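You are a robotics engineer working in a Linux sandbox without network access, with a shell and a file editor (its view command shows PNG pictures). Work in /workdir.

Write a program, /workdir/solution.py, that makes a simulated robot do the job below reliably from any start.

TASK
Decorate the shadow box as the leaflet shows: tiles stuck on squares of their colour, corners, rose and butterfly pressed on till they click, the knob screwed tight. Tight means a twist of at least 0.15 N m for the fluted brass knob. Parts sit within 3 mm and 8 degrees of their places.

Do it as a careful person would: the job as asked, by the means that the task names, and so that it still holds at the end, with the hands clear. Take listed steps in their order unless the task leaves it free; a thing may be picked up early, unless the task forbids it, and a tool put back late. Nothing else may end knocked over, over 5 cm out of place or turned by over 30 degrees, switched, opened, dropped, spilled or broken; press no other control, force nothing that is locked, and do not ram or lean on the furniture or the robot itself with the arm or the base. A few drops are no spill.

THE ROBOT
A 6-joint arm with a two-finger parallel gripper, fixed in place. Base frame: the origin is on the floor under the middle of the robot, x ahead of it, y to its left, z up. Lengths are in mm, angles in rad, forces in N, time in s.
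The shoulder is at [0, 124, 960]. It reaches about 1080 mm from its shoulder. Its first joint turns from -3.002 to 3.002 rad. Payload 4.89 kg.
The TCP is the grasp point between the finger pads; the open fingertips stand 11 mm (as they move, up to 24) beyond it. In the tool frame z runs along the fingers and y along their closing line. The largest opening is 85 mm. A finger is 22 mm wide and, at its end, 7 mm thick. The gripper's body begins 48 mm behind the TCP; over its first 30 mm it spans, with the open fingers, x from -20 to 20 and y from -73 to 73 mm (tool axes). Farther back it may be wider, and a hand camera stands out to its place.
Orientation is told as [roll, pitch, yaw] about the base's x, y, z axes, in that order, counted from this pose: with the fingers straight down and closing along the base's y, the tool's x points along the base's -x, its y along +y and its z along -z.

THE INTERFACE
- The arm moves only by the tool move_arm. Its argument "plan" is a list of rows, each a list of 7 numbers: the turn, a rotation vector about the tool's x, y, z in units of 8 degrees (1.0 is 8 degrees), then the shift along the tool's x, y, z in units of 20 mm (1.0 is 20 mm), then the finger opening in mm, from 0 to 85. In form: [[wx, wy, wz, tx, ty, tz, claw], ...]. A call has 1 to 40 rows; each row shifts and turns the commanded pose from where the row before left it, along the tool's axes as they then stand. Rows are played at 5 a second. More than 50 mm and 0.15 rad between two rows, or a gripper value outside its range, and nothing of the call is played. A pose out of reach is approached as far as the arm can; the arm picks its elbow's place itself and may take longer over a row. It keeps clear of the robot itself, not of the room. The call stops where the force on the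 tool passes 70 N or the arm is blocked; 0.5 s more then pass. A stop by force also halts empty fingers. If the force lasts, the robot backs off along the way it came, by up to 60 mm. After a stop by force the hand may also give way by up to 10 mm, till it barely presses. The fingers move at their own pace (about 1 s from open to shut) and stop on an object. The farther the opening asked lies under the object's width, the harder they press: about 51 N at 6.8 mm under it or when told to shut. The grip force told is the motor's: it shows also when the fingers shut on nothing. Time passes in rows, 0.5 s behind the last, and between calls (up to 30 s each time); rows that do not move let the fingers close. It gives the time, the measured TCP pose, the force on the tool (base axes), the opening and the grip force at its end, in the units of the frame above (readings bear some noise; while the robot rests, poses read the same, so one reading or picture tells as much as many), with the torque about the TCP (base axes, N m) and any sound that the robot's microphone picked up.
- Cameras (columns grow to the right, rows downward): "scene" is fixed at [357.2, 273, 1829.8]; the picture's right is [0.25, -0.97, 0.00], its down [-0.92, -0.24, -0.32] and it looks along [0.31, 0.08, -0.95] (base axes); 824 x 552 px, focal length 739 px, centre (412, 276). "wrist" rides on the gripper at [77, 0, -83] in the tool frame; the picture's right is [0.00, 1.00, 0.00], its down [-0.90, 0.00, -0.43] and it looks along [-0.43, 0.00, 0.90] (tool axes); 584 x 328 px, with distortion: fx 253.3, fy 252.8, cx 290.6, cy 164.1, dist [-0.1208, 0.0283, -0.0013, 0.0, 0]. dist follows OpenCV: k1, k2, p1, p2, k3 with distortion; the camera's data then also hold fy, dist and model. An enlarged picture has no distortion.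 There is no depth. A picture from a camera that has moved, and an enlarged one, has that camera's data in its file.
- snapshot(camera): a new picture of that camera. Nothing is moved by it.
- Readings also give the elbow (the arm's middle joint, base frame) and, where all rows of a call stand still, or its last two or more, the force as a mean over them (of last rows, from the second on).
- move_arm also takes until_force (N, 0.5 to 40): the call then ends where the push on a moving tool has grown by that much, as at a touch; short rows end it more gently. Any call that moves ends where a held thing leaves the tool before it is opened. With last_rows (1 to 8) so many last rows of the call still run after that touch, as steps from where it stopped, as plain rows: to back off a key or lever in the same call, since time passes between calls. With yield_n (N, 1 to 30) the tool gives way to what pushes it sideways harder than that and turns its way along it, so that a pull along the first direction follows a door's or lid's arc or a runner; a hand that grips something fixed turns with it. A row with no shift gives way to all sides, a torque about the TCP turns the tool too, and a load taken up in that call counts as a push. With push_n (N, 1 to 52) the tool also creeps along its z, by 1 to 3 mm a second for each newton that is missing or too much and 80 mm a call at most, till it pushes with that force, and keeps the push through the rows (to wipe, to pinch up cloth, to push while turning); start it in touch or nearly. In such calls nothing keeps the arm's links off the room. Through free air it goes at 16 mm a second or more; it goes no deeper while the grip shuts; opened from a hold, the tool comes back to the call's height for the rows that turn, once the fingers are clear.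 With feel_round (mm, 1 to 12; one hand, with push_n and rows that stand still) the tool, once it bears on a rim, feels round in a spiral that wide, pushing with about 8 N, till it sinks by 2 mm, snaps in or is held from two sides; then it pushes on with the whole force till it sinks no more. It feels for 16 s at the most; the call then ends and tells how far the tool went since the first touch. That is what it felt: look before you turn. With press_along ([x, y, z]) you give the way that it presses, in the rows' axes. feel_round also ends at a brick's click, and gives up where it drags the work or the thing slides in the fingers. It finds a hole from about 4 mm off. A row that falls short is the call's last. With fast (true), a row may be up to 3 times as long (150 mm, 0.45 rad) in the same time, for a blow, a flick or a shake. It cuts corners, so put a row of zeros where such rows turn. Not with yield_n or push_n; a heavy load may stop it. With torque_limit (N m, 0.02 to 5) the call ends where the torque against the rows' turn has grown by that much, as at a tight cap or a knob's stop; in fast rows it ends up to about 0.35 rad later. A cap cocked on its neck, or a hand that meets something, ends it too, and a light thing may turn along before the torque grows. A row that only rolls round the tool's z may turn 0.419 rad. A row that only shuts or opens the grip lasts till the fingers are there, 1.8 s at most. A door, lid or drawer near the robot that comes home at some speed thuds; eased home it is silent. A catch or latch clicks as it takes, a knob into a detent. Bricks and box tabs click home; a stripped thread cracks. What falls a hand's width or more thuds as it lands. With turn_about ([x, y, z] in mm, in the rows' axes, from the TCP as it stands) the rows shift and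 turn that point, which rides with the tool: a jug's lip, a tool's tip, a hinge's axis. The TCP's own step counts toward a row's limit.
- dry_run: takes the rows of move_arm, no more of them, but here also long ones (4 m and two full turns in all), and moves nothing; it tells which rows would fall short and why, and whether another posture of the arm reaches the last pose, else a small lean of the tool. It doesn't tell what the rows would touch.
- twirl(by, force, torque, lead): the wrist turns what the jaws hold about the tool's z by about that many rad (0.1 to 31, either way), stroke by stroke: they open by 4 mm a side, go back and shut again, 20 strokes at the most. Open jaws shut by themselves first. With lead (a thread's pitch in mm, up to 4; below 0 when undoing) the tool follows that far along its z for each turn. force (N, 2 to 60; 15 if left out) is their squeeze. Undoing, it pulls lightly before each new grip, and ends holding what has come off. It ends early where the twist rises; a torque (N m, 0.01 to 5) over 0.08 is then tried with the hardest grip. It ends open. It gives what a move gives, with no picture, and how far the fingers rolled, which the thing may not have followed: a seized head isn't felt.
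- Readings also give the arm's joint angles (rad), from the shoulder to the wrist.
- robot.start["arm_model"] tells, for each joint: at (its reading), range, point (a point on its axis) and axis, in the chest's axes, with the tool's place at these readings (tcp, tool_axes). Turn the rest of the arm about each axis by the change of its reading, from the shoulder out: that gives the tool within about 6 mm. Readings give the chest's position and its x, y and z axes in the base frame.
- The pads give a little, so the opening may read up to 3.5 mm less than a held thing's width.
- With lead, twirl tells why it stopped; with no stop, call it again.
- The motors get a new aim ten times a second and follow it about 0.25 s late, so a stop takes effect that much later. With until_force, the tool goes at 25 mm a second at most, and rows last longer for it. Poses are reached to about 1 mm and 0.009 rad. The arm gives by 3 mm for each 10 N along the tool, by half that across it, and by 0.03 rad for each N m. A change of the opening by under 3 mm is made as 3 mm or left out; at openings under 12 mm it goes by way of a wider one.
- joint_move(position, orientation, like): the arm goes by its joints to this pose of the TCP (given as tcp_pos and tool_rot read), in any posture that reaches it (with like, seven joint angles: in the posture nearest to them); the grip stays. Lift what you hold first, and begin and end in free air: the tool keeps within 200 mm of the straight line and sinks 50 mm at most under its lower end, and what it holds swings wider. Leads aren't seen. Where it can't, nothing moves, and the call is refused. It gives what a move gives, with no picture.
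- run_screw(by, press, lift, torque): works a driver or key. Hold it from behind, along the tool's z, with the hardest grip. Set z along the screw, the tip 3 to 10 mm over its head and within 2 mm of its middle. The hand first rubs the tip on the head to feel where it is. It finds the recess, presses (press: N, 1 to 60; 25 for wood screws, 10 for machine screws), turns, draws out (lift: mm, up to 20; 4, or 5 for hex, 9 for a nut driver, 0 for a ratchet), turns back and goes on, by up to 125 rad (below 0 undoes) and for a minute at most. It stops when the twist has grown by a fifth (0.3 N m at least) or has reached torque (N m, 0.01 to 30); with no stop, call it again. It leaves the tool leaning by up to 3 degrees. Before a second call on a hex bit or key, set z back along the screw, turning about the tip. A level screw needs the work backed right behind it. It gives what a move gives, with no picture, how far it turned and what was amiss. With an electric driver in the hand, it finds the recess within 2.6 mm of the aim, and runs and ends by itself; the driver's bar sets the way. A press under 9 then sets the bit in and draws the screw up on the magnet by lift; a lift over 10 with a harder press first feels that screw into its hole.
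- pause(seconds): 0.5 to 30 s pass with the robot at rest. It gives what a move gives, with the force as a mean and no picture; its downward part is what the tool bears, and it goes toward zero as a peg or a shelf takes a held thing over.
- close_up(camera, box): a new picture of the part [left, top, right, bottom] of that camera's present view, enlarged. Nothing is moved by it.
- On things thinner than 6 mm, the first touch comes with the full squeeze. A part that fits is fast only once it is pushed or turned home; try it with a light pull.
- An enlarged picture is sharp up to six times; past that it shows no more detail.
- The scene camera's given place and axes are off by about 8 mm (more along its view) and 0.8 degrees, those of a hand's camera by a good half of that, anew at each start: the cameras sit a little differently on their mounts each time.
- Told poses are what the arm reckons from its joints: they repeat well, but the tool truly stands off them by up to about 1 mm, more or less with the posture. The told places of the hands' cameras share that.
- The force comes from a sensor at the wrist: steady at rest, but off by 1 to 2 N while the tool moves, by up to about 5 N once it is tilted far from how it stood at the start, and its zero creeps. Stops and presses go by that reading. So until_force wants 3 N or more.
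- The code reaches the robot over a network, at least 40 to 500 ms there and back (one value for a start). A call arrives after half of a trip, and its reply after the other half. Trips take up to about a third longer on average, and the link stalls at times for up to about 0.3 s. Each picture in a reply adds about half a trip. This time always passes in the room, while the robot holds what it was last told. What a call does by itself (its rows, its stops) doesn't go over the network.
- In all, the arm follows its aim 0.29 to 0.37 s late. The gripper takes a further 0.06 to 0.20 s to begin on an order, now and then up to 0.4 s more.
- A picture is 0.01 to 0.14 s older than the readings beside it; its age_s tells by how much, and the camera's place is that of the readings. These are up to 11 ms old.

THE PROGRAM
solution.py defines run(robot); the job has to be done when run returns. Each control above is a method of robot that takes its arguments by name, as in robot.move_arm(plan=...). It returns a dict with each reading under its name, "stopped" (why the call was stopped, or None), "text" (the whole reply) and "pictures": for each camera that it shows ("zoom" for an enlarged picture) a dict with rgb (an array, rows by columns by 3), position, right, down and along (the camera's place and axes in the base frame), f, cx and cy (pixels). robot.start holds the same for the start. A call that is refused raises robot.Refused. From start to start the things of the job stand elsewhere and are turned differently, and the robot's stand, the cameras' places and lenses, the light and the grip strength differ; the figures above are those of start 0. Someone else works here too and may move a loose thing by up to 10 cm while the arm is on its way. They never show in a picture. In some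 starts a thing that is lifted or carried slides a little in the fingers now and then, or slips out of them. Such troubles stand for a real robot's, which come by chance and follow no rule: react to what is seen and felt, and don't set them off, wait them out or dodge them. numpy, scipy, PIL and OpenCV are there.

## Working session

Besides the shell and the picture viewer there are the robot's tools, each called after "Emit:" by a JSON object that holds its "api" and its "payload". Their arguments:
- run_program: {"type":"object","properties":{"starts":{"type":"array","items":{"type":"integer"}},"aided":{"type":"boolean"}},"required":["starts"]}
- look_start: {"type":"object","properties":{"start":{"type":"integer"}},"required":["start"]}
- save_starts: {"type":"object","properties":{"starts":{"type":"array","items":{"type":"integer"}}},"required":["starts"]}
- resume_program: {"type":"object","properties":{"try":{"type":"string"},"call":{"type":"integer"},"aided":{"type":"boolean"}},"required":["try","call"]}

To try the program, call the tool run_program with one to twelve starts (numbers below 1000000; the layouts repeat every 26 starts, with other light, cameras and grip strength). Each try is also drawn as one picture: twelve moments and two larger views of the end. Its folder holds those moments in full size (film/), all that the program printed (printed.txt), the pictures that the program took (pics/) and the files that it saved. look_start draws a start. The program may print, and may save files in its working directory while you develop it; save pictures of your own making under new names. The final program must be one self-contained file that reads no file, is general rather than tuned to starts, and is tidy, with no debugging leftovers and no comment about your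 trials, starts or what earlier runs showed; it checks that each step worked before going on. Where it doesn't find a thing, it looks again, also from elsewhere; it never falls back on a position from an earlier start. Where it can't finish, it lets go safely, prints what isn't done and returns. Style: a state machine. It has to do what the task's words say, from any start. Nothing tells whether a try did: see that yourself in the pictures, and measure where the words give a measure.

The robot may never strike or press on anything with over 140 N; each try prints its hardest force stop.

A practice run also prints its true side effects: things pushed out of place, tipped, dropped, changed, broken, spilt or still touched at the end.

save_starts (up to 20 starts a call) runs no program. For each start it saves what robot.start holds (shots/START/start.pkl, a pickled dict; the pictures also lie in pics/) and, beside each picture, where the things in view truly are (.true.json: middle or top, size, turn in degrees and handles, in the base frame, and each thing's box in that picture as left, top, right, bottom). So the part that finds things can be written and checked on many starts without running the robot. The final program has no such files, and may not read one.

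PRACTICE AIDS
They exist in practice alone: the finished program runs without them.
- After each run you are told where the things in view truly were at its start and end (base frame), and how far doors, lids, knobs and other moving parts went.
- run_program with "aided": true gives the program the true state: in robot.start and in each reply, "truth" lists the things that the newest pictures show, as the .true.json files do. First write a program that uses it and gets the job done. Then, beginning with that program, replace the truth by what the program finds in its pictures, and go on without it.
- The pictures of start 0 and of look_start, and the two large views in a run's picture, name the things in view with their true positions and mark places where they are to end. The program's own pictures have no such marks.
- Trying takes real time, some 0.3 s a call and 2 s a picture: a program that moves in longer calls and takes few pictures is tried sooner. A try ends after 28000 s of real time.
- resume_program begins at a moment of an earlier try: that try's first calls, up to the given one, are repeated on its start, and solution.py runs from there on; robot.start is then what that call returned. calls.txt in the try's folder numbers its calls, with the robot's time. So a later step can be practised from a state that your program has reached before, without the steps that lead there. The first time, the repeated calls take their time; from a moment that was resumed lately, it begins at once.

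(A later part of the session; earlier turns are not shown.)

```bash
cd /workdir; cat src/85_hand.py src/30_arm.py
```

```text
# ---------------------------------------------------------------- handling

TOUCH = 4.0
DRAGGING = 5.0
STICKING = (12.0, 4.0)  # a firm press beds a tile but may rub it loose; a light one then bonds it
CLICKING = (16.0, 30.0, 42.0, 54.0)
TIGHT = 0.25
THREAD_PITCH = 1.0


def squared_up(kind, held):
    """A part's pose in the tool's frame once the pads have centred it, and turned it if it is long."""
    if kind is TRIM:
        held = slid(held, TIP * UP, np.r_[0, 0, 0, -np.arctan(held[1, 0] / held[1, 1]) * held[:3, 2]])
    return shifted(held, (0, -held[1, 3], 0))


class Hand:
    """Takes, carries and fastens one part at a time."""

    def __init__(self, robot, arm, planner):
        self.robot = robot
        self.arm = arm
        self.planner = planner
        self.kind = None
        self.held = None  # the part's pose in the tool's frame

    @property
    def holding(self):
        return self.held is not None and abs(self.arm.width - self.kind.width) < 5

    @property
    def load(self):
        return apply(self.held, self.kind.shape.corners) if self.holding else NOTHING

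    def height_over(self, seat):
        return (self.arm.pose @ self.held)[2, 3] - seat[2, 3]

    def carry(self, tool):
        self.arm.move(*self.planner.route(tool, self.load))

    def reach_for(self, tool, opening):
        self.arm.claw = opening
        self.carry(tool @ frame((0, 0, -HOVER)))
        self.arm.approach(tool @ frame((0, 0, -24)))

    def take(self, kind, tool, pose):
        """Goes the last of the way to a part that lies in this pose, shuts the fingers and lifts."""
        arm = self.arm
        arm.settle(tool @ frame((0, 0, -20)), 0.5)
        if arm.feel(20 * tool[:3, 2], 2 * TOUCH, step=2.5):
            if (tool[:3, 3] - arm.pose[:3, 3]) @ tool[:3, 2] > 3:
                raise Setback(f"the fingers met something on the way to the {kind.name}")
            arm.move(shifted(arm.aim, 0.8 * UP))
        arm.rest()
        self.kind, self.held = kind, squared_up(kind, inverse(arm.pose) @ pose)
        arm.grip(kind.width - 10)
        if not self.holding:
            raise Setback(f"the fingers did not get the {kind.name}")
        self.lift()

    def drag(self, tool, point, step):
        """Sets the shut fingertips on a point of a part and slides it along."""
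        arm = self.arm
        arm.grip(0)
        self.carry(shifted(tool, 15 * UP))
        arm.tare()
        if not arm.feel(-30 * UP, TOUCH, step=1.5):
            raise Setback("the fingertips met nothing")
        arm.bear(DRAGGING)
        arm.play([slid(arm.aim, point, step * share) for share in np.linspace(0, 1, 24)],
                 push_n=DRAGGING, press_along=(-arm.aim[2, :3]).tolist())
        arm.move(self.planner.above(arm.aim, 30), step=6.0)

    def lift(self):
        """Lifts the held part; one that turns out to be fast on the box is left there."""
        arm = self.arm
        if self.planner.bench.over_box(arm.pose[:3, 3]) and arm.feel(12 * UP, TOUCH + max(arm.force[2], 0)):
            self.let_go()
            raise Setback(f"the {self.kind.name} is caught on the box")
        arm.move(self.planner.above(arm.aim, 30), step=10.0)

    def let_go(self, back=HOVER):
        arm = self.arm
        self.held = None
        arm.grip(max(arm.claw, arm.width + 2 * GAP))
        arm.move(self.planner.above(arm.aim @ frame((0, 0, -back)), 0), step=12.0)

    def lay_down(self):
        """Lays the part on level ground and tells its pose there."""
        tool = self.planner.resting_place(self.kind, self.held)
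        self.carry(shifted(tool, 35 * UP))
        self.arm.approach(shifted(tool, 10 * UP))
        self.arm.feel(-20 * UP, TOUCH, step=1.2)
        pose = self.arm.pose @ self.held
        self.let_go()
        return pose

    def put_on(self, seat, entry):
        """Lowers the part over its pin or stud, and feels for the hole if need be."""
        arm = self.arm
        highest = entry - 3 if self.kind is KNOB else 4.5
        self.lower_onto(seat, entry)
        if self.height_over(seat) > highest:
            arm.rest(push_n=10, feel_round=5)
            arm.bear(TOUCH)
        if self.height_over(seat) > highest:
            raise Setback(f"the {self.kind.name} does not go down to its seat")

    def set_tile(self, seat):
        """Sets a tile on its square, or lifts it again if the touch tells that it has slid along the line of sight."""
        self.lower_onto(seat)
        height, sight = self.height_over(seat), self.held[:3, 3] - MOUNT[:3, 3]
        if height > 6:
            raise Setback(f"the {self.kind.name} does not go down to its square")
        self.held = shifted(self.held, sight * height / sight[2])
        in_place = np.linalg.norm((seat - self.arm.pose @ self.held)[:3, 3]) < 1.9
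        if not in_place:
            self.arm.approach(shifted(self.arm.aim, 20 * UP))
        return in_place

    def lower_onto(self, seat, entry=0.0):
        """Lowers the part till it is borne; a mere brush with a pin does not count."""
        arm = self.arm
        tool = seat @ inverse(self.held)
        arm.approach(shifted(tool, (entry + 18) * UP))
        arm.settle(shifted(tool, max(entry + 4, 11) * UP))
        arm.tare()
        arm.heard = ""
        for _ in range(4):
            if not arm.feel(-(self.height_over(seat) + 6) * UP, TOUCH, step=0.9):
                raise Setback(f"the {self.kind.name} met nothing where the box should be")
            arm.rest()
            if arm.force[2] > 2 or self.height_over(seat) < 3:
                break
        arm.bear(1.5 * TOUCH)

    @property
    def clicked(self):
        return "snap" in self.arm.heard or "click" in self.arm.heard

    def press_home(self):
        """Presses harder and harder, till the last push or a click."""
        for push in CLICKING:
            self.arm.bear(push)
            if self.clicked:
                return
        self.arm.rest(4)

    def press_with_fingertips(self, seat):
        """Presses on the part that was just let go, and tells by how much it then stands too high."""
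        arm = self.arm
        arm.grip(0)
        axes = swing(arm.aim[:3, 2], -UP) @ arm.aim[:3, :3]
        tool = frame(apply(seat, (self.kind.shape.height + tip_length(0)) * UP), axes)
        for push in STICKING if self.kind.tile else STICKING[-1:]:
            arm.approach(shifted(tool, 13 * UP))
            arm.rest(4)
            arm.tare()
            arm.feel(-11 * UP, TOUCH, step=1.5)
            arm.rest()
            arm.bear(push)
            arm.rest(6)
            if self.kind in CLICKS:
                self.press_home()
            excess = arm.pose[2, 3] - tool[2, 3]
            arm.ease_off()
        arm.move(self.planner.above(arm.aim, 20), step=5.0)
        arm.grip(70)
        return excess

    def twirl(self, turns, **options):
        arm = self.arm
        reply = arm.read(self.robot.twirl(by=2 * np.pi * turns, lead=np.sign(turns) * THREAD_PITCH, **options))
        arm.aim, arm.claw = arm.pose, arm.width
        return reply

    def screw(self):
        """Turns the knob down its stud till the twist is there."""
        self.arm.bear(TOUCH / 2)
        for _ in range(5):
            if "rose to the torque" in self.twirl(3, force=20, torque=TIGHT)["text"]:
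                return
        raise Setback("the knob does not get tight")

    def screw_again(self, tool):
        """Backs a knob that has jammed off by two turns, and turns it down anew."""
        self.arm.claw = KNOB.width + 2 * GAP
        self.arm.approach(tool)
        self.twirl(-2, force=50)
        self.arm.grip(KNOB.width - 10)
        self.screw()


# ---------------------------------------------------------------- the arm

TIP = 24.0
ROW_TURN = np.radians(8)
ROW_SHIFT = 20.0
MAX_ROWS = 40
GIVE = np.array([0.12, 0.12, 0.3])  # mm for each newton
MOUNT = frame((76.9, 0, -83), np.array([[0, -0.9028, -0.4301], [1, 0, 0], [0, -0.4301, 0.9028]]))


def tip_length(opening):
    """How far the fingertips stand beyond the TCP."""
    return float(np.interp(opening, [0, 13, 22, 28, 34, 45, 60, 85],
                           [23.8, 24.2, 24.1, 23.8, 23.3, 22.0, 19.1, 10.9]))


class Kinematics:
    """Closed-form posture of the arm, elbow up, from the robot's own arm model."""

    def __init__(self, start):
        model = start["arm_model"]
        points = np.array(model["point"]) + start["chest position"]
        tcp = np.array(model["tcp"]) + start["chest position"]
        side, link, along = (np.array(model["axis"][k]) for k in (1, 5, 6))
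        self.base = points[0]
        self.offset = (points[5] - points[0]) @ side
        self.wrist_width = (points[5] - points[4]) @ side
        self.upper, self.fore = (np.linalg.norm(np.cross(points[k + 1] - points[k], side))
                                 for k in (2, 3))
        self.wrist_link = abs((points[6] - points[5]) @ link)
        self.hand = (tcp - points[5]) @ along
        self.max_roll = model["range"][6][1] - 0.06

    def outward(self, point):
        return unit((np.asarray(point) - self.base) * [1, 1, 0])

    def _wrist(self, tcp, along):
        centre = tcp - self.hand * along
        x, y = centre[:2] - self.base[:2]
        swivel = np.arctan2(y, x) - np.arcsin(min(1.0, self.offset / np.hypot(x, y)))
        side = heading(swivel + np.pi / 2)
        return centre, side, unit(np.cross(along, side))

    def roll(self, pose):
        """The angle of the last joint: 0 with the camera on the robot's side."""
        link = self._wrist(pose[:3, 3], pose[:3, 2])[2]
        return float(np.arctan2(link @ pose[:3, 1], -link @ pose[:3, 0]))

    def pose(self, tcp, along, roll):
        x = rotation(along * roll) @ -self._wrist(tcp, along)[2]
        return frame(tcp, np.column_stack([x, np.cross(along, x), along]))

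    def _forearm_end(self, pose):
        centre, side, link = self._wrist(pose[:3, 3], pose[:3, 2])
        knee = centre - self.wrist_link * link
        return centre, knee, side, knee - self.offset * side - self.base

    def slack(self, pose):
        """How much farther the arm could stretch."""
        return self.upper + self.fore - np.linalg.norm(self._forearm_end(pose)[3])

    def reaches(self, pose, margin=4.0):
        _, _, side, span = self._forearm_end(pose)
        return (self.slack(pose) >= margin and span @ np.cross(side, UP) > 150
                and abs(side @ pose[:3, 2]) < 0.9 and abs(self.roll(pose)) <= self.max_roll)

    def links(self, pose):
        """Points along the wrist and the near half of the forearm."""
        centre, knee, side, span = self._forearm_end(pose)
        end = knee - self.wrist_width * side
        return np.array([centre + 70 * pose[:3, 2], centre, knee + 35 * unit(knee - centre), knee, (knee + end) / 2,
                         end, end - 35 * side, end - 100 * unit(span), end - 200 * unit(span)])

    def between(self, start, end, step, turn=0.14):
        """Poses that lead the fingertips straight from start to end within the joints' ranges."""
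        tips = [apply(pose, (0, 0, TIP)) for pose in (start, end)]
        rolls = [self.roll(start), self.roll(end)]

        def at(share):
            along = unit(start[:3, 2] * (1 - share) + end[:3, 2] * share)
            tip = tips[0] * (1 - share) + tips[1] * share
            return self.pose(tip - TIP * along, along, rolls[0] * (1 - share) + rolls[1] * share)

        count = 1
        while True:
            poses = [at(share) for share in np.linspace(0, 1, count + 1)]
            steps = np.reshape([difference(b, a) for a, b in zip(poses, poses[1:])], (-1, 2, 3))
            excess = (np.linalg.norm(steps, axis=2) / (step, turn)).max()
            if excess <= 1 or count > 200:
                return poses[1:]
            count = int(np.ceil(count * excess))


class Arm:
    """Moves the tool to poses in the base frame and keeps the latest readings."""

    def __init__(self, robot):
        self.robot = robot
        self.kinematics = Kinematics(robot.start)
        self.bias = np.zeros(3)
        self.bias_samples = 0
        self.zero = np.zeros(3)
        self.heard = ""
        self.read(robot.start)
        self.aim = self.pose
        self.claw = min(85.0, self.width)

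    def read(self, reply):
        self.reply = reply
        self.width = reply["grip_width"]
        self.force = np.array(reply.get("mean force", reply["ft_force"])) - self.zero
        self.heard += "".join(line for line in reply["text"].splitlines() if line.startswith("heard"))
        return reply

    @property
    def pose(self):
        axes = Rotation.from_euler("xyz", self.reply["tool_rot"]).as_matrix() @ np.diag([-1, 1, -1])
        return frame(self.bias + self.reply["tcp_pos"], axes)

    def agree_with(self, pose):
        """Brings the TCP readings into line with the pose that the hand camera's data give."""
        self.bias_samples = min(self.bias_samples + 1, 12)
        change = (pose[:3, 3] - self.pose[:3, 3]) / self.bias_samples
        self.bias = self.bias + change
        self.aim = shifted(self.aim, change)

    def play(self, poses, **options):
        """Plays one row for each pose; tells why the arm stopped early, if it did."""
        for first in range(0, len(poses), MAX_ROWS):
            chain = [self.aim] + poses[first:first + MAX_ROWS]
            steps = [inverse(a) @ b for a, b in zip(chain, chain[1:])]
            rows = [np.r_[rotation_vector(s[:3, :3]) / ROW_TURN, s[:3, 3] / ROW_SHIFT, self.claw]
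                    for s in steps]
            stopped = self.read(self.robot.move_arm(plan=np.round(rows, 6).tolist(), **options))["stopped"]
            self.aim = chain[-1]
            if stopped or "push_n" in options:
                self.aim = shifted(self.pose, -GIVE * self.force * ("push_n" in options))
                return stopped
        return None

    def move(self, *waypoints, step=42.0, **options):
        """Goes through free air and comes to rest at the last waypoint."""
        poses = []
        for start, end in zip((self.aim,) + waypoints, waypoints):
            poses += self.kinematics.between(start, end, step)
        stopped = self.play(poses + [poses[-1]] * 2, **options)
        error = difference(self.pose, self.aim)
        if stopped or np.linalg.norm(error[:3]) > 8 or np.linalg.norm(error[3:]) > 0.06:
            self.aim = self.pose
            raise Setback(f"the arm did not get there ({stopped or 'it fell short'})")
        self.aim = nudged(self.aim, error * 0.5)

    def approach(self, pose):
        """Goes slowly to a pose close to things, and stops if it meets one."""
        self.move(pose, step=5.0, until_force=12)

    def settle(self, pose, tolerance=0.25):
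        """Goes to a pose nearby and trims away what the joints' friction leaves over."""
        for _ in range(5):
            self.approach(pose)
            if np.linalg.norm((apply(self.pose, (0, 0, TIP)) - apply(pose, (0, 0, TIP)))[:2]) < tolerance:
                break

    def feel(self, offset, force, step=1.0):
        """Shifts the tool slowly till it meets this force; tells whether it did."""
        count = max(1, int(np.ceil(np.linalg.norm(offset) / step)))
        poses = [shifted(self.aim, offset * (k + 1) / count) for k in range(count)]
        return bool(self.play(poses, until_force=force))

    def tare(self):
        """Takes the force that is read now, in free air, for none."""
        self.zero = self.zero + self.force
        self.force = np.zeros(3)

    def bear(self, push):
        """Leans straight down on something fixed with this force, unless a sound comes first."""
        heard, lowest = self.heard, self.pose[2, 3] - 6.5
        for _ in range(9):
            excess = self.force - push * UP
            if self.pose[2, 3] < lowest - 4 * (self.heard != heard):
                raise Setback("nothing bears the hand")
            if abs(excess[2]) < 1 + 0.08 * push or self.heard != heard:
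                break
            pose = shifted(self.aim, np.clip(GIVE * excess, (-1, -1, -5), (1, 1, 8)))
            self.play(self.kinematics.between(self.aim, pose, 2.0) + [pose] * 2)

    def ease_off(self):
        """Lifts off what the fingers press on, at first so slowly that they do not rub."""
        top = GIVE[2] * max(self.force[2], 0) + 12
        self.play([shifted(self.aim, rise * UP) for rise in np.r_[np.arange(0.25, 2, 0.25), np.linspace(2, top, 6)]])

    def rest(self, rows=2, **options):
        return self.play([self.aim] * rows, **options)

    def grip(self, opening):
        self.claw = float(np.clip(opening, 0, 85))
        self.rest()
```

```bash
cd /workdir; cat src/80_eyes.py src/65_poses.py
```

```text
# ---------------------------------------------------------------- looking

AGREES = 0.62
LIKELY = 0.42  # the least score of a sighting that is worth a closer look
FADING = 0.27  # what an earlier sighting's score loses with each new look at its spot


class Eyes:
    """Takes the hand camera to things and measures them."""

    # Roll, lean outward and sideways, and place across the picture of each view of the dots.
    DOT_VIEWS = ((0, 0, 0, 0.35), (0, 0.4, 0, -0.3), (-1.5, 0, 0.3, 0), (0, -0.3, 0, 0), (1.5, 0, -0.3, 0),
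                 (2.7, 0.2, 0, 0))

    def __init__(self, robot, arm, bench, planner):
        self.robot = robot
        self.arm = arm
        self.bench = bench
        self.planner = planner
        self.camera = HandCamera(robot, arm)

    def look_from(self, tool, point, radius):
        self.arm.move(*self.planner.route(tool))
        picture = self.camera.look(point, radius)
        if self.bench.places:
            picture.hide(apply(self.bench.desk, (LEAFLET[:, :, None] + ball(6)).reshape(-1, 3)))
        return picture

    def spot_box(self, picture):
        """Finds the box and the boards roughly in a picture; tells whether they show."""
        base = self.arm.kinematics.base
        plane = frame((base[0] + 450, base[1], USUAL_TABLE_HEIGHT + BOX_HEIGHT))
        score, box = find_frame(picture, plane, 900, np.radians(np.arange(0, 90, 5)))
        away = box[:3, 3] - base
        plane = frame(box[:3, 3] - (BOX_HEIGHT - BOARD_HEIGHT) * UP, yaw=np.arctan2(away[1], away[0]))
        boards_score, boards = find_boards(picture, plane, 560, 4.0, np.radians(np.arange(-80, 80, 2)))
        found = score > 0.42 and boards_score > 0.18
        if found:
            self.bench.box, self.bench.desk = box, shifted(boards, -BOARD_HEIGHT * UP)
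        return found

    def find_box(self):
        """Looks for the box with the fixed camera, and then with the hand camera from high over the table's front."""
        if not self.spot_box(Picture(self.robot.snapshot(camera="scene")["pictures"]["scene"])):
            return False
        centre = self.bench.box[:3, 3]
        tool, = self.planner.vantages(centre - 70 * self.bench.desk[:3, 0], 500, roll=self.square_on(centre))
        self.spot_box(self.look_from(tool, centre, 600))
        return True

    def study_box(self):
        """Measures the box and the hand camera's seat, and reads the colours of the squares."""
        kinematics, camera, centre = self.arm.kinematics, self.camera, self.bench.box[:3, 3]
        camera.correction, camera.white = np.eye(4), np.ones(3)
        terrain, hand = self.bench.fixed(), (hand_points(self.arm.claw)[0], 30.0)
        outward, views = kinematics.outward(centre), []
        for roll, lean, sideways, side in self.DOT_VIEWS:
            for more in np.arange(0, 0.6, 0.05):
                along = unit(np.tan(lean + more) * outward + np.tan(sideways) * np.cross(UP, outward) - UP)
                tool = kinematics.pose(centre + 200 * UP, along, roll)
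                tool = shifted(tool, centre - apply(tool @ MOUNT, 295 * unit((side, -0.2, 1))))
                if self.planner.free(tool, terrain, hand):
                    picture = self.look_from(tool, centre, 145)
                    views.append((picture, find_dots(picture, centre)))
                    break
        views = [view for view in views if view[1]]
        colours = {number: colour for _, dots in views for number, _, colour in dots}
        if len(views) < 4 or len(colours) < len(SQUARES):
            raise Setback("the box's squares do not show")
        correction, box, error = calibrate(views, centre[2])
        if error > 0.8:
            raise Setback("the views of the box disagree")
        blank = apply(box, grid([-118, -90, 90, 118], [-90, 90], [0]))
        tints = np.vstack([sample(blur(p.rgb, 2), p.project(blank)[None])[0] for p, _ in views])
        camera.correction, camera.white = correction, np.median(tints / (tints[:, 1:2] + 1e-3), axis=0)
        self.bench.box = box
        self.bench.desk[2, 3] = box[2, 3] - BOX_HEIGHT
        return [colours[number] for number in range(len(SQUARES))]

    def square_on(self, point):
        """The roll at which the picture's long side lies along the table."""
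        return -float(np.arcsin(self.arm.kinematics.outward(point) @ -self.bench.desk[:3, 1]))

    def study_boards(self):
        """Measures where the two boards lie, and with them the table."""
        desk, middles = self.bench.desk, []
        for side in (1, -1):
            plane = desk @ frame((0, side * BOARD_APART, BOARD_HEIGHT))
            tool, = self.planner.vantages(plane[:3, 3], 460, roll=self.square_on(plane[:3, 3]))
            picture = self.look_from(tool, plane[:3, 3], 200)
            board = find_boards(picture, plane, 240, 1.5, np.radians(np.arange(-8, 8.1, 0.5)), sides=(0,))[1]
            middles.append(board[:3, 3])
        across = middles[0] - middles[1]
        if abs(np.linalg.norm(across) - 2 * BOARD_APART) > 15:
            raise Setback("the boards do not show")
        self.bench.desk = frame(np.mean(middles, 0) - BOARD_HEIGHT * UP, yaw=np.arctan2(-across[0], across[1]))

    def survey(self, point, turn=0.0, lost=()):
        """Renews what is known of the loose things round a point; lost kinds are looked for on the box, too."""
        bench = self.bench
        point = np.r_[point[:2], bench.desk[2, 3] + BOARD_HEIGHT / 2]
        tool, = self.planner.vantages(point + BOX_HEIGHT * UP, 380, roll=self.square_on(point) + turn)
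        picture = self.look_from(tool, point, 150)
        for place in bench.places:
            if place.done:
                picture.hide(apply(bench.box @ place.seat, (place.kind.shape.corners[:, None] + ball(3)).reshape(-1, 3)))

        def in_view(pose, kind, share=0.85):
            return picture.clear(picture.project(apply(pose, kind.shape.widest))).mean() > share

        found = []
        for kind in lost:
            for score, pose in search(picture, kind, bench.box[:3, 3], 190, 1.5, 5, on_box=True):
                overhang = kind.shape.radius * (kind is TRIM)
                if score > LIKELY and bench.over_box(pose[:3, 3], overhang) and in_view(pose, kind, 0.45):
                    found.append(Part(kind, pose, min(score, 1) + 0.3))
        picture.hide(apply(bench.box, prism(rectangle(BOX_HALF + 2), -BOX_HEIGHT, 0).reshape(-1, 3)))
        self.note_heaps(picture, point)
        for kind in KINDS:
            for score, pose in search(picture, kind, point, 330, 1.5, 7):
                if score > LIKELY and bench.on_table(pose[:3, 3], 8) and in_view(pose, kind):
                    found.append(Part(kind, pose, score))
        for part in bench.loose:
            if in_view(part.pose, part.kind) or bench.over_box(part.pose[:3, 3]):
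                part.score = min(part.score, 0.9) - FADING
        found += [part for part in bench.loose if part.score > LIKELY / 2]
        bench.loose = []
        for part in sorted(found, key=lambda part: -part.score):
            if all(np.linalg.norm((apply(other.pose, other.kind.shape.points * 0.6) - part.pose[:3, 3])[:, :2],
                                  axis=1).min() > 12 for other in bench.loose):
                bench.loose.append(part)

    def note_heaps(self, picture, point):
        """A yellow patch far wider than the brass parts is the cloth: no part, and not to be touched."""
        cell, half = 3.0, 330
        plane = frame(point + 15 * UP)
        yellow = np.uint8(picture.plan_view(colour_score(picture, "brass"), plane, half, cell) > 0.4)
        labels = ndimage.label(yellow)[0]
        for label in np.unique(labels[ndimage.distance_transform_edt(yellow) * cell > 24]):
            body = ndimage.binary_opening(labels == label, np.ones((14, 14)))
            body = ndimage.binary_dilation(body, iterations=8, mask=labels == label)
            if body.any():
                outline = cv2.convexHull(np.int32(np.argwhere(body)))[:, 0] * cell - half
                picture.hide(apply(plane, raised(outline, 0)))
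                self.bench.heaps.append(apply(plane, raised(outline, HEAP_HEIGHT - 20)))

    def locate(self, part, failures):
        """Measures how a loose part lies, from two sides; after each failure from others, and less strictly."""
        kind, turn = part.kind, (0, 1.6, -1.6, 2.8)[failures]
        point = apply(part.pose, kind.shape.middle)
        tools = self.planner.vantages(point, 205 + kind.shape.radius, (-0.5, 0.5), turn)
        tools.sort(key=lambda tool: np.linalg.norm(tool[:3, 3] - self.arm.aim[:3, 3]))
        views = [View(self.look_from(tool, point, kind.shape.radius + 20), kind.face[1]) for tool in tools]
        pose, agreement = resting_pose(kind, views, part.pose, self.bench)
        if agreement < AGREES - 0.04 * failures:
            raise Setback(f"no {kind.name} lies where one seemed to")
        part.pose = keyhole_forward(views, pose) if kind is TRIM else pose

    def view_of(self, shape, colours, pose, margin=12.0):
        return View(self.camera.look(apply(pose, shape.middle), shape.radius + margin), colours)

    def glance(self, shape, colours, pose, turns=True):
        """Looks from where the hand is at a thing that may have slid a little: its pose and the agreement."""
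        return fit(shape, [self.view_of(shape, colours, pose)], pose, sliding(pose, 2, 0.1 if turns else 1e-4), 2.0)

    def in_hand(self, kind, held):
        """How a part sits between the fingers, and how well the picture bears that out."""
        view = self.view_of(kind.shape, kind.colours, self.arm.pose @ held)
        tool = view.picture.tool
        pose = tool @ held
        axes = np.column_stack([np.cross(tool[:3, 1], pose[:3, 2]), tool[:3, 1], pose[:3, 2]])
        level = sliding(frame(axes=axes), 2, 0.1 if kind.symmetry == 1 else 1e-4) * [[1], [0.05], [1]]
        seen, agreement = fit(kind.shape, [view], pose, level, 2.0)
        if kind.tile or kind is TRIM:
            sunk, better = fit(kind.shape, [view], pose, np.vstack([level, np.r_[4 * UP, 0, 0, 0]]), 2.5)
            if better > agreement + 0.06:
                seen, agreement = sunk, better
        return inverse(tool) @ seen, agreement

    def on_seat(self, kind, seat):
        """The pose of a part that was put on a seat, and the agreement."""
        picture = self.camera.look(apply(seat, kind.shape.middle), kind.shape.radius + 12)
        freedom = sliding(seat, 2, 0.1 if kind.symmetry <= 4 else 1e-4)
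        return max((fit(shape, [View(picture, colours)], seat, freedom, 2.0)
                    for shape, colours in {kind.face, (kind.shape, kind.colours)}), key=lambda found: found[1])

    def box_near(self, place):
        """The box's pose as it shows from here round a place, unless it has been moved."""
        box = self.bench.box
        view = View(self.camera.look(apply(box, place.seat[:3, 3]), 400), ("light",))
        box, agreement = fit(BOX_TOP, [view], box, sliding(box, 3, 0.02), 3.0)
        return box if agreement > 0.5 else None

    def box_by_mark(self, box, place):
        """The box's pose, made exact at a place by the pin or the printed dot there."""
        if place.kind is KNOB:
            return box
        mark = box @ place.seat @ frame(place.pin)
        seen, agreement = self.glance(DOT if place.kind.tile else PIN, ("dark",), mark, turns=False)
        return shifted(box, seen[:3, 3] - mark[:3, 3]) if agreement > 0.8 else box

    def overlook(self, point):
        """Takes the open hand to where the camera looks down on a point."""
        self.arm.claw = 85.0
        tool, = self.planner.vantages(point, 220)
        self.arm.move(*self.planner.route(tool))

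    def find_box_again(self, load):
        """Finds the box after it has been moved."""
        box = self.bench.box
        tool, = self.planner.vantages(box[:3, 3], 440, roll=self.square_on(box[:3, 3]))
        self.arm.move(*self.planner.route(tool, load))
        picture = self.camera.look(box[:3, 3], 400)
        rough = find_frame(picture, box, 300, np.radians(np.arange(-44, 45, 2)))[1]
        box, agreement = fit(BOX_TOP, [View(picture, ("light",))], rough, sliding(rough, 5, 0.03), 5.0)
        if agreement < 0.35:
            raise Setback("the box does not show")
        self.bench.box = box


def sliding(pose, shift, turn):
    """The freedom to slide in a pose's own xy plane and to turn about its z."""
    x, y, z = pose[:3, :3].T
    return np.array([np.r_[x * shift, 0, 0, 0], np.r_[y * shift, 0, 0, 0], np.r_[0, 0, 0, z * turn]])


def search(picture, kind, ground, half, cell, count, on_box=False):
    """Likely poses, with their scores, of parts that lie level about a point on the ground."""
    face, colours = kind.face
    ring = face.widest
    plane = frame(ground + ring[0, 2] * UP)
    colour = "pewter on white" if on_box and kind is CORNER else colours[0]
    plan = picture.plan_view(colour_score(picture, colour), plane, half, cell)
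    yaws = np.arange(0, 2 * np.pi / kind.symmetry, 4 / kind.shape.radius)
    found = match(plan, plane, cell, [ring[:, :2]], 5, yaws, count, apart=1.3 * kind.shape.radius)
    return [(score, shifted(pose, -ring[0, 2] * UP)) for score, pose in found]


def crossing(eyes, points):
    """The point nearest to all the lines from each eye through its point."""
    across = [np.eye(3) - np.outer(ray, ray) for ray in unit(np.array(points) - eyes)]
    return np.linalg.solve(sum(across), sum(a @ eye for a, eye in zip(across, eyes)))


def hollowness(views, pose):
    """How much duller it is at a pose's origin than just round it, as at a hole."""
    def vividness(picture, radius):
        red, _, blue = sample(picture.rgb, picture.project(apply(pose, raised(circle(radius), 0)))[None])[0].T
        return max(np.median(abs(red - blue)), 1)

    return np.mean([1 - vividness(view.picture, 1.6) / vividness(view.picture, 5.4) for view in views])


def keyhole_forward(views, pose):
    """The trim's outline is the same from both ends: this turns its x toward the keyhole."""
    return max((pose, pose @ frame(yaw=np.pi)),
               key=lambda way: hollowness(views, way @ frame((KEYHOLE, 0, TRIM_SHAPE.height))))


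def resting_pose(kind, views, guess, bench):
    """How a part lies, from two views of it: level on the ground if that fits, else propped up or fallen."""
    face = kind.face[0]
    spot = (0, 0, face.widest[0, 2])
    hits = []
    for view in views:
        found = search(view.picture, kind, guess[:3, 3], kind.shape.radius + 35, kind.shape.radius / 30, 3,
                       bench.over_box(guess[:3, 3]))
        hits.append(max(found, key=lambda hit: hit[0] - np.linalg.norm(hit[1][:3, 3] - guess[:3, 3]) / 80))
    middle = crossing([view.picture.pose[:3, 3] for view in views], [apply(pose, spot) for _, pose in hits])
    axes = max(hits, key=lambda hit: hit[0])[1][:3, :3]
    pose = frame(middle - spot, axes)
    pose, agreement = fit(face, views, pose, np.diag([8, 8, 6, 0, 0, 0.3])[[0, 1, 2, 5]])
    beneath = bench.ground().height(apply(pose, np.vstack([kind.shape.widest * share for share in (0.2, 0.7, 1.15)])))
    borne = abs(beneath - pose[2, 3]) < 2.5
    options = [(agreement + (0.25 if borne.all() else 0.08 if borne.any() else -0.15), pose, agreement)]
    if options[0][0] > 1:
        return pose, agreement
    tilts = [tilt * axes @ heading(way) for tilt in (0.3, 0.6) for way in np.arange(4) * np.pi / 2]
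    if kind in (KNOB, ROSE):
        tilts += [tilt * heading(way) for tilt in (1.57, 2.2, 2.9) for way in np.arange(8) * np.pi / 4]
    looks = [(face, views)]
    if kind.tile:
        looks.append((kind.shape, [View(view.picture, kind.colours[:1]) for view in views]))
    for shape, views in looks:
        for tilt in tilts:
            pose = frame(middle, rotation(tilt) @ axes) @ frame(np.negative(spot if shape is face else shape.middle))
            pose, agreement = fit(shape, views, pose, np.diag([8, 8, 6, 0.3, 0.3, 0.3]))
            lowest = apply(pose, kind.shape.corners)[:, 2].min()
            sunk, afloat = ramp(beneath.min() - lowest, 2, 7), ramp(lowest - beneath.max(), 2, 7)
            hole = ramp(hollowness(views, pose), 0.2, 0.5) - 0.5 if tilt_of(pose) > 2.5 else 0
            options.append((agreement - 0.3 * sunk - 0.1 * afloat + 0.4 * hole, pose, agreement))
        if max(option[0] for option in options) > 0.85:
            break
    return max(options, key=lambda option: option[0])[1:]
```

```bash
cd /workdir; grep -n "does not go down" runs/046_start1022/log.txt | head; n=$(grep -n "does not go down" runs/046_start1022/log.txt | head -1 | cut -d: -f1); sed -n "$((n-22)),$((n+30))p" runs/046_start1022/log.txt | cut -c1-220
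```

```text
217:  !! fasten Setback('the corner does not go down to its seat') w 14.7
   fit[86] #502 TILE_SHAPE agree 1.00 d(tool) [-1.12 -0.    0.7 ] [-0. -0.  0.] | truth d [-1.22 -0.35 -1.68] yaw 90.0 tilt 0
  FASTEN #502 
   put_on [-0.24 -0.35 -0.16] F [-0.82 -0.43  4.63]
  PRESS #509 
   bear 12.0 [-2.18 -1.26 10.44] z 798.4
   bear 4.0 [-0.49  0.    3.17] z 798.3
   press_on 0.12
   fit[87] #529 BOX_TOP agree 0.91 d(tool) [ 0.23 -0.26 -0.  ] [0. 0. 0.] | truth d [-0.99  0.98  7.29] yaw -0.1 tilt 0
   fit[88] #530 TILE_TOP agree 0.96 d(tool) [-0.4   0.15  0.  ] [0.  0.  0.1] | truth d [-0.69  0.73 -1.16] yaw -0.3 tilt 0
   fit[89] #530 TILE_SHAPE agree 0.51 d(tool) [-0.19  0.24  0.  ] [0.  0.  0.3] | truth d [-0.78  0.94 -1.16] yaw 89.5 tilt 0
LOCATE #530 corner
   locate[90] #534 corner agree 0.91 [ 99.7 714.  730.2] yaw 121 tilt 0.0 | truth d [-1.92 -0.54 -0.26] yaw -0.2 tilt 0
   grasp open 24.0 lean 0 tooltilt 0 roll -0.3 slack 213
   fit[91] #537 CORNER_SHAPE agree 0.92 d(tool) [-0.5  -0.19 -0.  ] [ 0.   0.  -0.4] | truth d [-1.75 -0.1  -0.26] yaw 0.1 tilt 0
   took w 14.7 [ 0.18  0.   28.74]
  AIM #543 
   fit[92] #545 BOX_TOP agree 0.73 d(tool) [-0.11 -0.48 -0.  ] [-0. -0.  0.] | truth d [-0.77  0.53  7.29] yaw -0.2 tilt 0
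   fit[93] #546 PIN agree 0.97 d(tool) [-0.12  0.59  0.  ] [-0. -0.  0.] 
   fit[94] #547 CORNER_SHAPE agree 0.83 d(tool) [ 0.88 -0.03  0.  ] [ 0.  0. -4.] | truth d [-2.22  0.56  2.12] yaw -0.0 tilt 0
  FASTEN #547 
   put_on [-0.67  0.01  4.79] F [-1.66 -0.38  5.4 ]
   #564 move_arm {'push_n': 10.0, 'feel_round': 5.0} z799.3 F [-0.93, 0.21, 8.42] M [-0.21, 0.06, 0.01] w 14.7 the tool went since the first touch: [-0.4, -0.4, 0.1] | stopped in row 2: it sank and bears again, or is hel
  !! fasten Setback('the corner does not go down to its seat') w 14.7
  RECOVER #567 
  LAY_DOWN #569 
   survey #576 keyh(135,331)0.87 knob(5,422)0.86 rose(43,251)0.85 butt(-14,327)0.84 corn(-106,343)0.74 corn(-107,270)0.72 corn(-106,209)0.71 corn(-43,-231)0.63
LOCATE #576 corner
   locate[95] #580 corner agree 0.92 [168.2 653.5 738. ] yaw -45 tilt 0.0 | truth d [-0.93  0.51 -0.47] yaw -0.1 tilt 0
   grasp open 24.0 lean 0 tooltilt 0 roll 0.2 slack 266
   fit[96] #583 CORNER_SHAPE agree 0.95 d(tool) [-0.6   0.29 -0.  ] [ 0. -0. -0.] | truth d [-0.88  1.19 -0.47] yaw -0.1 tilt 0
   took w 14.7 [-0.04  0.   28.41]
  AIM #589 
   fit[97] #591 BOX_TOP agree 0.76 d(tool) [ 0.51  0.22 -0.  ] [ 0. -0.  0.] | truth d [-1.25 -0.19  7.29] yaw -0.2 tilt 0
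   fit[98] #592 PIN agree 0.95 d(tool) [-0.35  0.19  0.  ] [ 0. -0.  0.] 
   fit[99] #593 CORNER_SHAPE agree 0.95 d(tool) [0.45 0.03 0.  ] [-0.  -0.   0.5] | truth d [-1.15  0.77 -0.8 ] yaw -0.7 tilt 0
  FASTEN #593 
   put_on [0.51 0.09 1.97] F [-0.53 -0.92  4.52]
   bear 16.0 [-0.26 -2.5  14.86] z 795.6
   #605 move_arm {} z794.3 F [-0.37, -3.07, 22.36] M [-0.23, 0.18, 0.06] w 14.7 heard: snap
   bear 30.0 [-0.85 -4.26 21.69] z 793.8
   fit[100] #610 BOX_TOP agree 0.68 d(tool) [ 0.73 -0.38  0.  ] [0. 0. 0.] | truth d [-1.29 -0.61  7.29] yaw -0.2 tilt 0
   fit[101] #611 CORNER_SHAPE agree 0.92 d(tool) [-0.96  0.8  -0.  ] [-0.  -0.  -0.1] | truth d [-1.61  1.12 -1.16] yaw -0.1 tilt 0
LOCATE #611 corner
   locate[102] #615 corner agree 0.91 [218.8 602.7 738.1] yaw 45 tilt 0.0 | truth d [-2.2   0.59 -0.4 ] yaw 0.1 tilt 0
   grasp open 24.0 lean 0 tooltilt 0 roll 0.3 slack 306
   fit[103] #618 CORNER_SHAPE agree 0.92 d(tool) [-0.02 -0.22  0.  ] [-0.   0.   0.1] | truth d [-2.01  0.45 -0.4 ] yaw 0.0 tilt 0
   took w 14.7 [ 0.14  0.   28.61]
  AIM #625 
   fit[104] #627 BOX_TOP agree 0.54 d(tool) [-0.52  0.13 -0.  ] [-0. -0.  0.] | truth d [-0.99 -0.17  7.29] yaw -0.2 tilt 0
   fit[105] #628 PIN agree 0.99 d(tool) [-0.4   0.23 -0.  ] [-0. -0.  0.] 
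   fit[106] #629 CORNER_SHAPE agree 0.96 d(tool) [-0.23  0.01 -0.  ] [-0. -0. -0.] | truth d [-1.33 -0.14 -0.54] yaw -0.1 tilt 0
  FASTEN #629 
   put_on [-0.26 -0.37  1.98] F [-0.05  0.02  4.58]
```

```bash
cd /workdir; cat src/20_kit.py src/70_terrain.py
```

```text
# ---------------------------------------------------------------- the kit

def rectangle(half_x, half_y=None):
    return np.array([[1, 1], [-1, 1], [-1, -1], [1, -1]]) * [half_x, half_y or half_x]


def circle(radius, count=36):
    angles = np.arange(count) * 2 * np.pi / count
    return radius * np.c_[np.cos(angles), np.sin(angles)]


def mirrored(half, signs):
    return np.vstack([half, np.array(half)[::-1] * signs])


def raised(outline, height):
    return np.c_[outline, np.full(len(outline), float(height))]


def prism(outline, bottom, top):
    return np.array([raised(outline, bottom), raised(outline, top)])


def turned(*profile):
    return np.array([raised(circle(radius), height) for radius, height in profile])


def along_edges(starts, ends, spacing):
    """Points along straight edges, and the direction of the edge at each."""
    counts = np.int32(np.ceil(np.linalg.norm(ends - starts, axis=1) / spacing))
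    points = [a + (b - a) * (k + 0.5) / n for a, b, n in zip(starts, ends, counts) for k in range(n)]
    return np.reshape(points, (-1, 3)), np.repeat(unit(ends - starts), counts, axis=0)


class Shape:
    """A body made of solids, each a stack of rings. Marks are rings that show within its outline."""

    def __init__(self, *solids, marks=()):
        self.solids = solids
        self.corners = np.vstack([solid.reshape(-1, 3) for solid in solids])
        self.middle = (self.corners.min(0) + self.corners.max(0)) / 2
        self.radius = np.linalg.norm(self.corners - self.middle, axis=1).max()
        self.height = self.corners[:, 2].max()
        self.widest = max(solids[0][::-1], key=lambda ring: cv2.contourArea(np.float32(ring[:, :2])))
        spacing = self.radius / 50
        pairs = [(s, np.roll(s, 1, axis=1)) for s in solids] + [(s[:-1], s[1:]) for s in solids]
        starts, ends = (np.vstack([pair[k].reshape(-1, 3) for pair in pairs]) for k in (0, 1))
        self.points = along_edges(starts, ends, spacing)[0]
        self.marks = [along_edges(ring, np.roll(ring, 1, axis=0), 2 * spacing) for ring in marks]


@dataclass(frozen=True, eq=False)
class Kind:
    """A kind of part. Its frame has the origin under its middle or its hole, and z up."""

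    name: str
    colours: tuple
    shape: Shape
    width: float       # between the pads
    waist: float       # the height at which the pads take it
    floor: float       # the height that the fingertips stay above
    closings: tuple    # the directions, in degrees, along which the fingers may close
    symmetry: int = 1  # how many ways round it may sit
    spots: tuple = (0,)

    @property
    def tile(self):
        return self.shape is TILE_SHAPE

    @property
    def face(self):
        """The shape and the colours by which it is known when it lies on the table."""
        return (TILE_TOP, (f"{self.colours[0]} top",)) if self.tile else (self.shape, self.colours)


@dataclass(eq=False)
class Part:
    kind: Kind
    pose: np.ndarray
    score: float = 1.0


@dataclass(eq=False)
class Place:
    """Where on the box a part belongs, and at which step of the leaflet."""

    step: int
    kind: Kind
    seat: np.ndarray
    entry: float = 0.0      # how high over its seat the part meets its pin or the stud
    pin: tuple = (0, 0, 0)  # where a brass pin stands, seen from the seat
    done: bool = False


BOX_HALF, BOX_OPENING, BOX_HEIGHT, BOX_DEPTH = 127.0, 79.0, 36.0, 30.0
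BOARD_HALF, BOARD_APART, BOARD_HEIGHT = (140.0, 100.0), 280.0, 8.0
SQUARES = np.array([(-103, y) for y in range(-60, 61, 30)] + [(x, -103) for x in range(-60, 61, 30)], float)
POST_RADIUS, POST_TOP, STUD_HEIGHT, KEYHOLE = 11.0, -9.1, 20.0, 38.0
ANY_WAY = tuple(range(0, 360, 15))

BOX_TOP = Shape(*(prism((rectangle(BOX_HALF, (BOX_HALF - BOX_OPENING) / 2) + (0, (BOX_HALF + BOX_OPENING) / 2))
                        @ rotation(UP * side * np.pi / 2)[:2, :2], -0.1, 0) for side in range(4)))
DOT = Shape(prism(circle(3.8), -0.1, 0))
PIN = Shape(turned((2.5, 0), (2.5, 5), (1.4, 7)))
TILE_SHAPE = Shape(np.array([raised(rectangle(half), z) for half, z in ((10.2, 0), (11, 0.8), (11, 8.2), (10.2, 9))]))
TILE_TOP = Shape(prism(rectangle(10.7), 8.4, 8.6))
CORNER_SHAPE = Shape(prism([(-16.4, -16.4), (30.4, -16.4), (27.3, -7.7), (16.9, -3.7), (10.3, 10.3),
                            (-3.7, 16.9), (-7.7, 27.3), (-16.4, 30.4)], 0, 2.6),
                     turned((7.5, 2.6), (7.5, 11)), marks=[raised(circle(7.5), 11)])
TRIM_SHAPE = Shape(prism(mirrored(mirrored([(61.8, 0), (53.8, 6.9), (50.8, 12.4), (44, 16.7), (38, 14.8)], (-1, 1)), (1, -1)),
                         0, 6.0))
KNOB_SHAPE = Shape(turned((8.5, 0), (9, 3), (6.3, 4.5), (6.3, 8.5), (12.2, 13.5), (14.5, 17.5), (14.7, 24),
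                          (12.3, 28.7), (6, 31), (1, 33)))
ROSE_SHAPE = Shape(turned((15.2, 0), (17.1, 2), (17.2, 8), (14, 10), (9, 13), (3, 15.3)))
BUTTERFLY_SHAPE = Shape(prism(mirrored([(1.2, 12.4), (2.9, 10), (2.6, 7), (4, 7), (9, 14), (16, 18.7), (23.8, 21.2),
                                        (27.5, 17.5), (28.8, 10.5), (27, 4.7), (24, 0.7), (19, -1.7), (22.5, -6),
                                        (23.8, -12.3), (19.5, -18), (13.2, -20.6), (8.5, -18), (4.3, -12.6),
                                        (2.3, -12.6), (0, -20)], (-1, 1)), 0, 2.5),
                        turned((7, 2.5), (7, 11.7), (3, 13.5)), marks=[raised(circle(7), 11.7)])

TILES = {colour: Kind(f"{colour} tile", (colour, "dark"), TILE_SHAPE, 22, 5, 1.5, (0, 90, 180, 270), 4)
         for colour in ("pink", "teal")}
CORNER = Kind("corner", ("pewter", "dark"), CORNER_SHAPE, 15, 8, 4.2, ANY_WAY)
TRIM = Kind("keyhole trim", ("brass",), TRIM_SHAPE, 30, 4, 1.3, (*range(45, 136, 15), *range(225, 316, 15)),
            spots=(0, -14, 14, -28, 28))
KNOB = Kind("knob", ("brass",), KNOB_SHAPE, 29.5, 21, 13, ANY_WAY, 24)
ROSE = Kind("rose", ("purple", "cool"), ROSE_SHAPE, 34, 4.5, 1.5, ANY_WAY, 24)
BUTTERFLY = Kind("butterfly", ("copper",), BUTTERFLY_SHAPE, 14, 8, 4.2, ANY_WAY)
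CLICKS = (CORNER, ROSE, BUTTERFLY)
KINDS = (TRIM, ROSE, BUTTERFLY, KNOB, *TILES.values(), CORNER)


def leaflet(square_colours):
    """The places on the box, in the order of the leaflet's steps."""
    pegs = [(rotation(UP * yaw) @ (-109, -109, 0), yaw) for yaw in np.arange(4) * np.pi / 2]
    return ([Place(2, TILES[colour], frame((x, y, 0))) for (x, y), colour in zip(SQUARES, square_colours)]
            + [Place(3, CORNER, frame(origin, yaw=yaw), PIN.height) for origin, yaw in pegs]
            + [Place(4, TRIM, frame((0, 103, 0)), STUD_HEIGHT, (KEYHOLE, 0, 0)),
               Place(5, KNOB, frame((-28, 103, TRIM_SHAPE.height)), STUD_HEIGHT - TRIM_SHAPE.height),
               Place(6, ROSE, frame((-30, -27.3, POST_TOP)), PIN.height),
               Place(6, BUTTERFLY, frame((30, 30, POST_TOP)), PIN.height)])


# ---------------------------------------------------------------- keeping clear

TABLE = np.array([[-190, -500], [335, 580]])  # in the frame of the boards; walls may stand just past the far corner
LEAFLET = np.linspace(np.linspace((142, -208, 0), (142, 208, 0), 20),
                      np.linspace((272, -208, 266), (272, 208, 266), 20), 50)
HEAP_HEIGHT = 70.0
USUAL_TABLE_HEIGHT = 730.0
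NOTHING = np.zeros((0, 3))


def ball(radius):
    directions = grid(*[(-1, 0, 1)] * 3)
    return radius * unit(directions[directions.any(1)])


@lru_cache(maxsize=64)
def hand_points(opening):
    """Points round the gripper and its camera, and how much room each is to have beneath it."""
    tip, inner = tip_length(opening), opening / 2
    tips = grid(np.linspace(-11, 11, 7), [inner, inner + 4, inner + 8], [tip])
    finger = np.vstack([grid([-12, 0, 12], [inner, inner + 14], [tip - 15]),
                        grid([-16, 0, 16], [inner + 10, inner + 28], [tip - 36])])
    body = np.vstack([grid([-22, 22], [0, 30, 55 + opening / 4], [-45]),
                      grid([-22, 0, 22], [50, 72], [-78]), grid([-40, 40], [0, 30], [-80]),
                      ball(28) + (82, 0, -93), ball(28) + (-52, 0, -120)])
    points = np.vstack([tips, finger, body])
    room = np.repeat([0.5, 2.0, 5.0], [len(tips), len(finger), len(body)])
    return np.vstack([points, points * [1, -1, 1]]), np.r_[room, room]


class Terrain:
    """A map, in 1 mm cells, of how high things stand on the table."""

    ORIGIN = np.array([-420, -720])

    def __init__(self, desk):
        self.to_desk = inverse(desk)
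        self.cells = np.full((900, 1440), desk[2, 3], np.float32)

    def index(self, points):
        return np.int32(np.round(apply(self.to_desk, points)[..., :2] - self.ORIGIN))

    def add(self, points, grow=0):
        """Raises the ground under a convex body to the height of its top."""
        polygon = cv2.convexHull(self.index(points))[:, 0]
        low, high = np.maximum(polygon.min(0) - grow - 1, 0), np.maximum(polygon.max(0) + grow + 2, 0)
        window = self.cells[low[0]:high[0], low[1]:high[1]]
        if window.size:
            mask = np.zeros(window.shape, np.uint8)
            polygon = [np.int32(polygon - low)[:, ::-1]]
            cv2.fillPoly(mask, polygon, 1)
            cv2.polylines(mask, polygon, True, 1, max(2 * grow, 1))
            window[mask > 0] = np.maximum(window[mask > 0], points[:, 2].max())

    def add_shape(self, shape, pose, grow):
        for solid in shape.solids:
            self.add(apply(pose, solid.reshape(-1, 3)), grow)

    def height(self, points):
        index = np.clip(self.index(points), 0, np.array(self.cells.shape) - 1)
        return self.cells[index[..., 0], index[..., 1]]

    def room(self, points):
        return points[..., 2] - self.height(points)

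    def overlap(self, shape, pose):
        """How deep, on average, a body would stand in the ground."""
        return np.clip(-self.room(apply(pose, shape.points[::4])) - 2.5, 0, 10).mean()

    def level_round(self, points):
        """How far round each point the ground is level."""
        steps = cv2.morphologyEx(self.cells, cv2.MORPH_GRADIENT, np.ones((3, 3)))
        return ndimage.distance_transform_edt(steps < 0.1)[tuple(self.index(points).T)]


class Bench:
    """What is known of the table and the things on it."""

    def __init__(self, desk, box):
        self.desk = desk
        self.box = box
        self.places = []
        self.loose = []
        self.heaps = []

    def ground(self, grow=0):
        """What a part may lie on."""
        terrain = Terrain(self.desk)
        for side in (-1, 1):
            board = raised(rectangle(*BOARD_HALF) + (0, side * BOARD_APART), BOARD_HEIGHT)
            terrain.add(apply(self.desk, board), max(grow - 1, 0))
        terrain.add(apply(self.box, raised(rectangle(BOX_HALF), -BOX_DEPTH)))
        terrain.add_shape(BOX_TOP, self.box, grow)
        return terrain

    def fixed(self, grow=1):
        """All that the hand must not touch."""
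        terrain = self.ground(grow)
        for place in self.places:
            if place.done:
                terrain.add_shape(place.kind.shape, self.box @ place.seat, grow)
            elif place.entry:
                terrain.add(apply(self.box @ place.seat, raised(circle(POST_RADIUS), 0)), grow)
                if place.kind is KNOB:
                    terrain.add(apply(self.box @ place.seat, raised(circle(3), place.entry)), grow)
                else:
                    terrain.add_shape(PIN, self.box @ place.seat @ frame(place.pin), grow)
        for ledge in LEAFLET[1:]:
            terrain.add(apply(self.desk, np.vstack([ledge, ledge + (150, 0, 0)])), 10)
        for wall in (grid([TABLE[1, 0], 480], [-720, 720], [900]), grid([-420, 480], [TABLE[1, 1], 720], [900])):
            terrain.add(apply(self.desk, wall))
        for heap in self.heaps:
            terrain.add(heap)
        return terrain

    def crowded(self, grow, without=None):
        """The same with the loose parts."""
        terrain = self.fixed(grow)
        for part in self.loose:
            if part is not without:
                terrain.add_shape(part.kind.shape, part.pose, grow + 2)
        return terrain

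    def over_box(self, point, margin=0.0):
        return abs(apply(inverse(self.box), point)[:2]).max() < BOX_HALF + margin

    def on_table(self, point, margin=0.0):
        local = apply(inverse(self.desk), point)[..., :2]
        return np.all((local > TABLE[0] + margin) & (local < TABLE[1] - margin), axis=-1)
```

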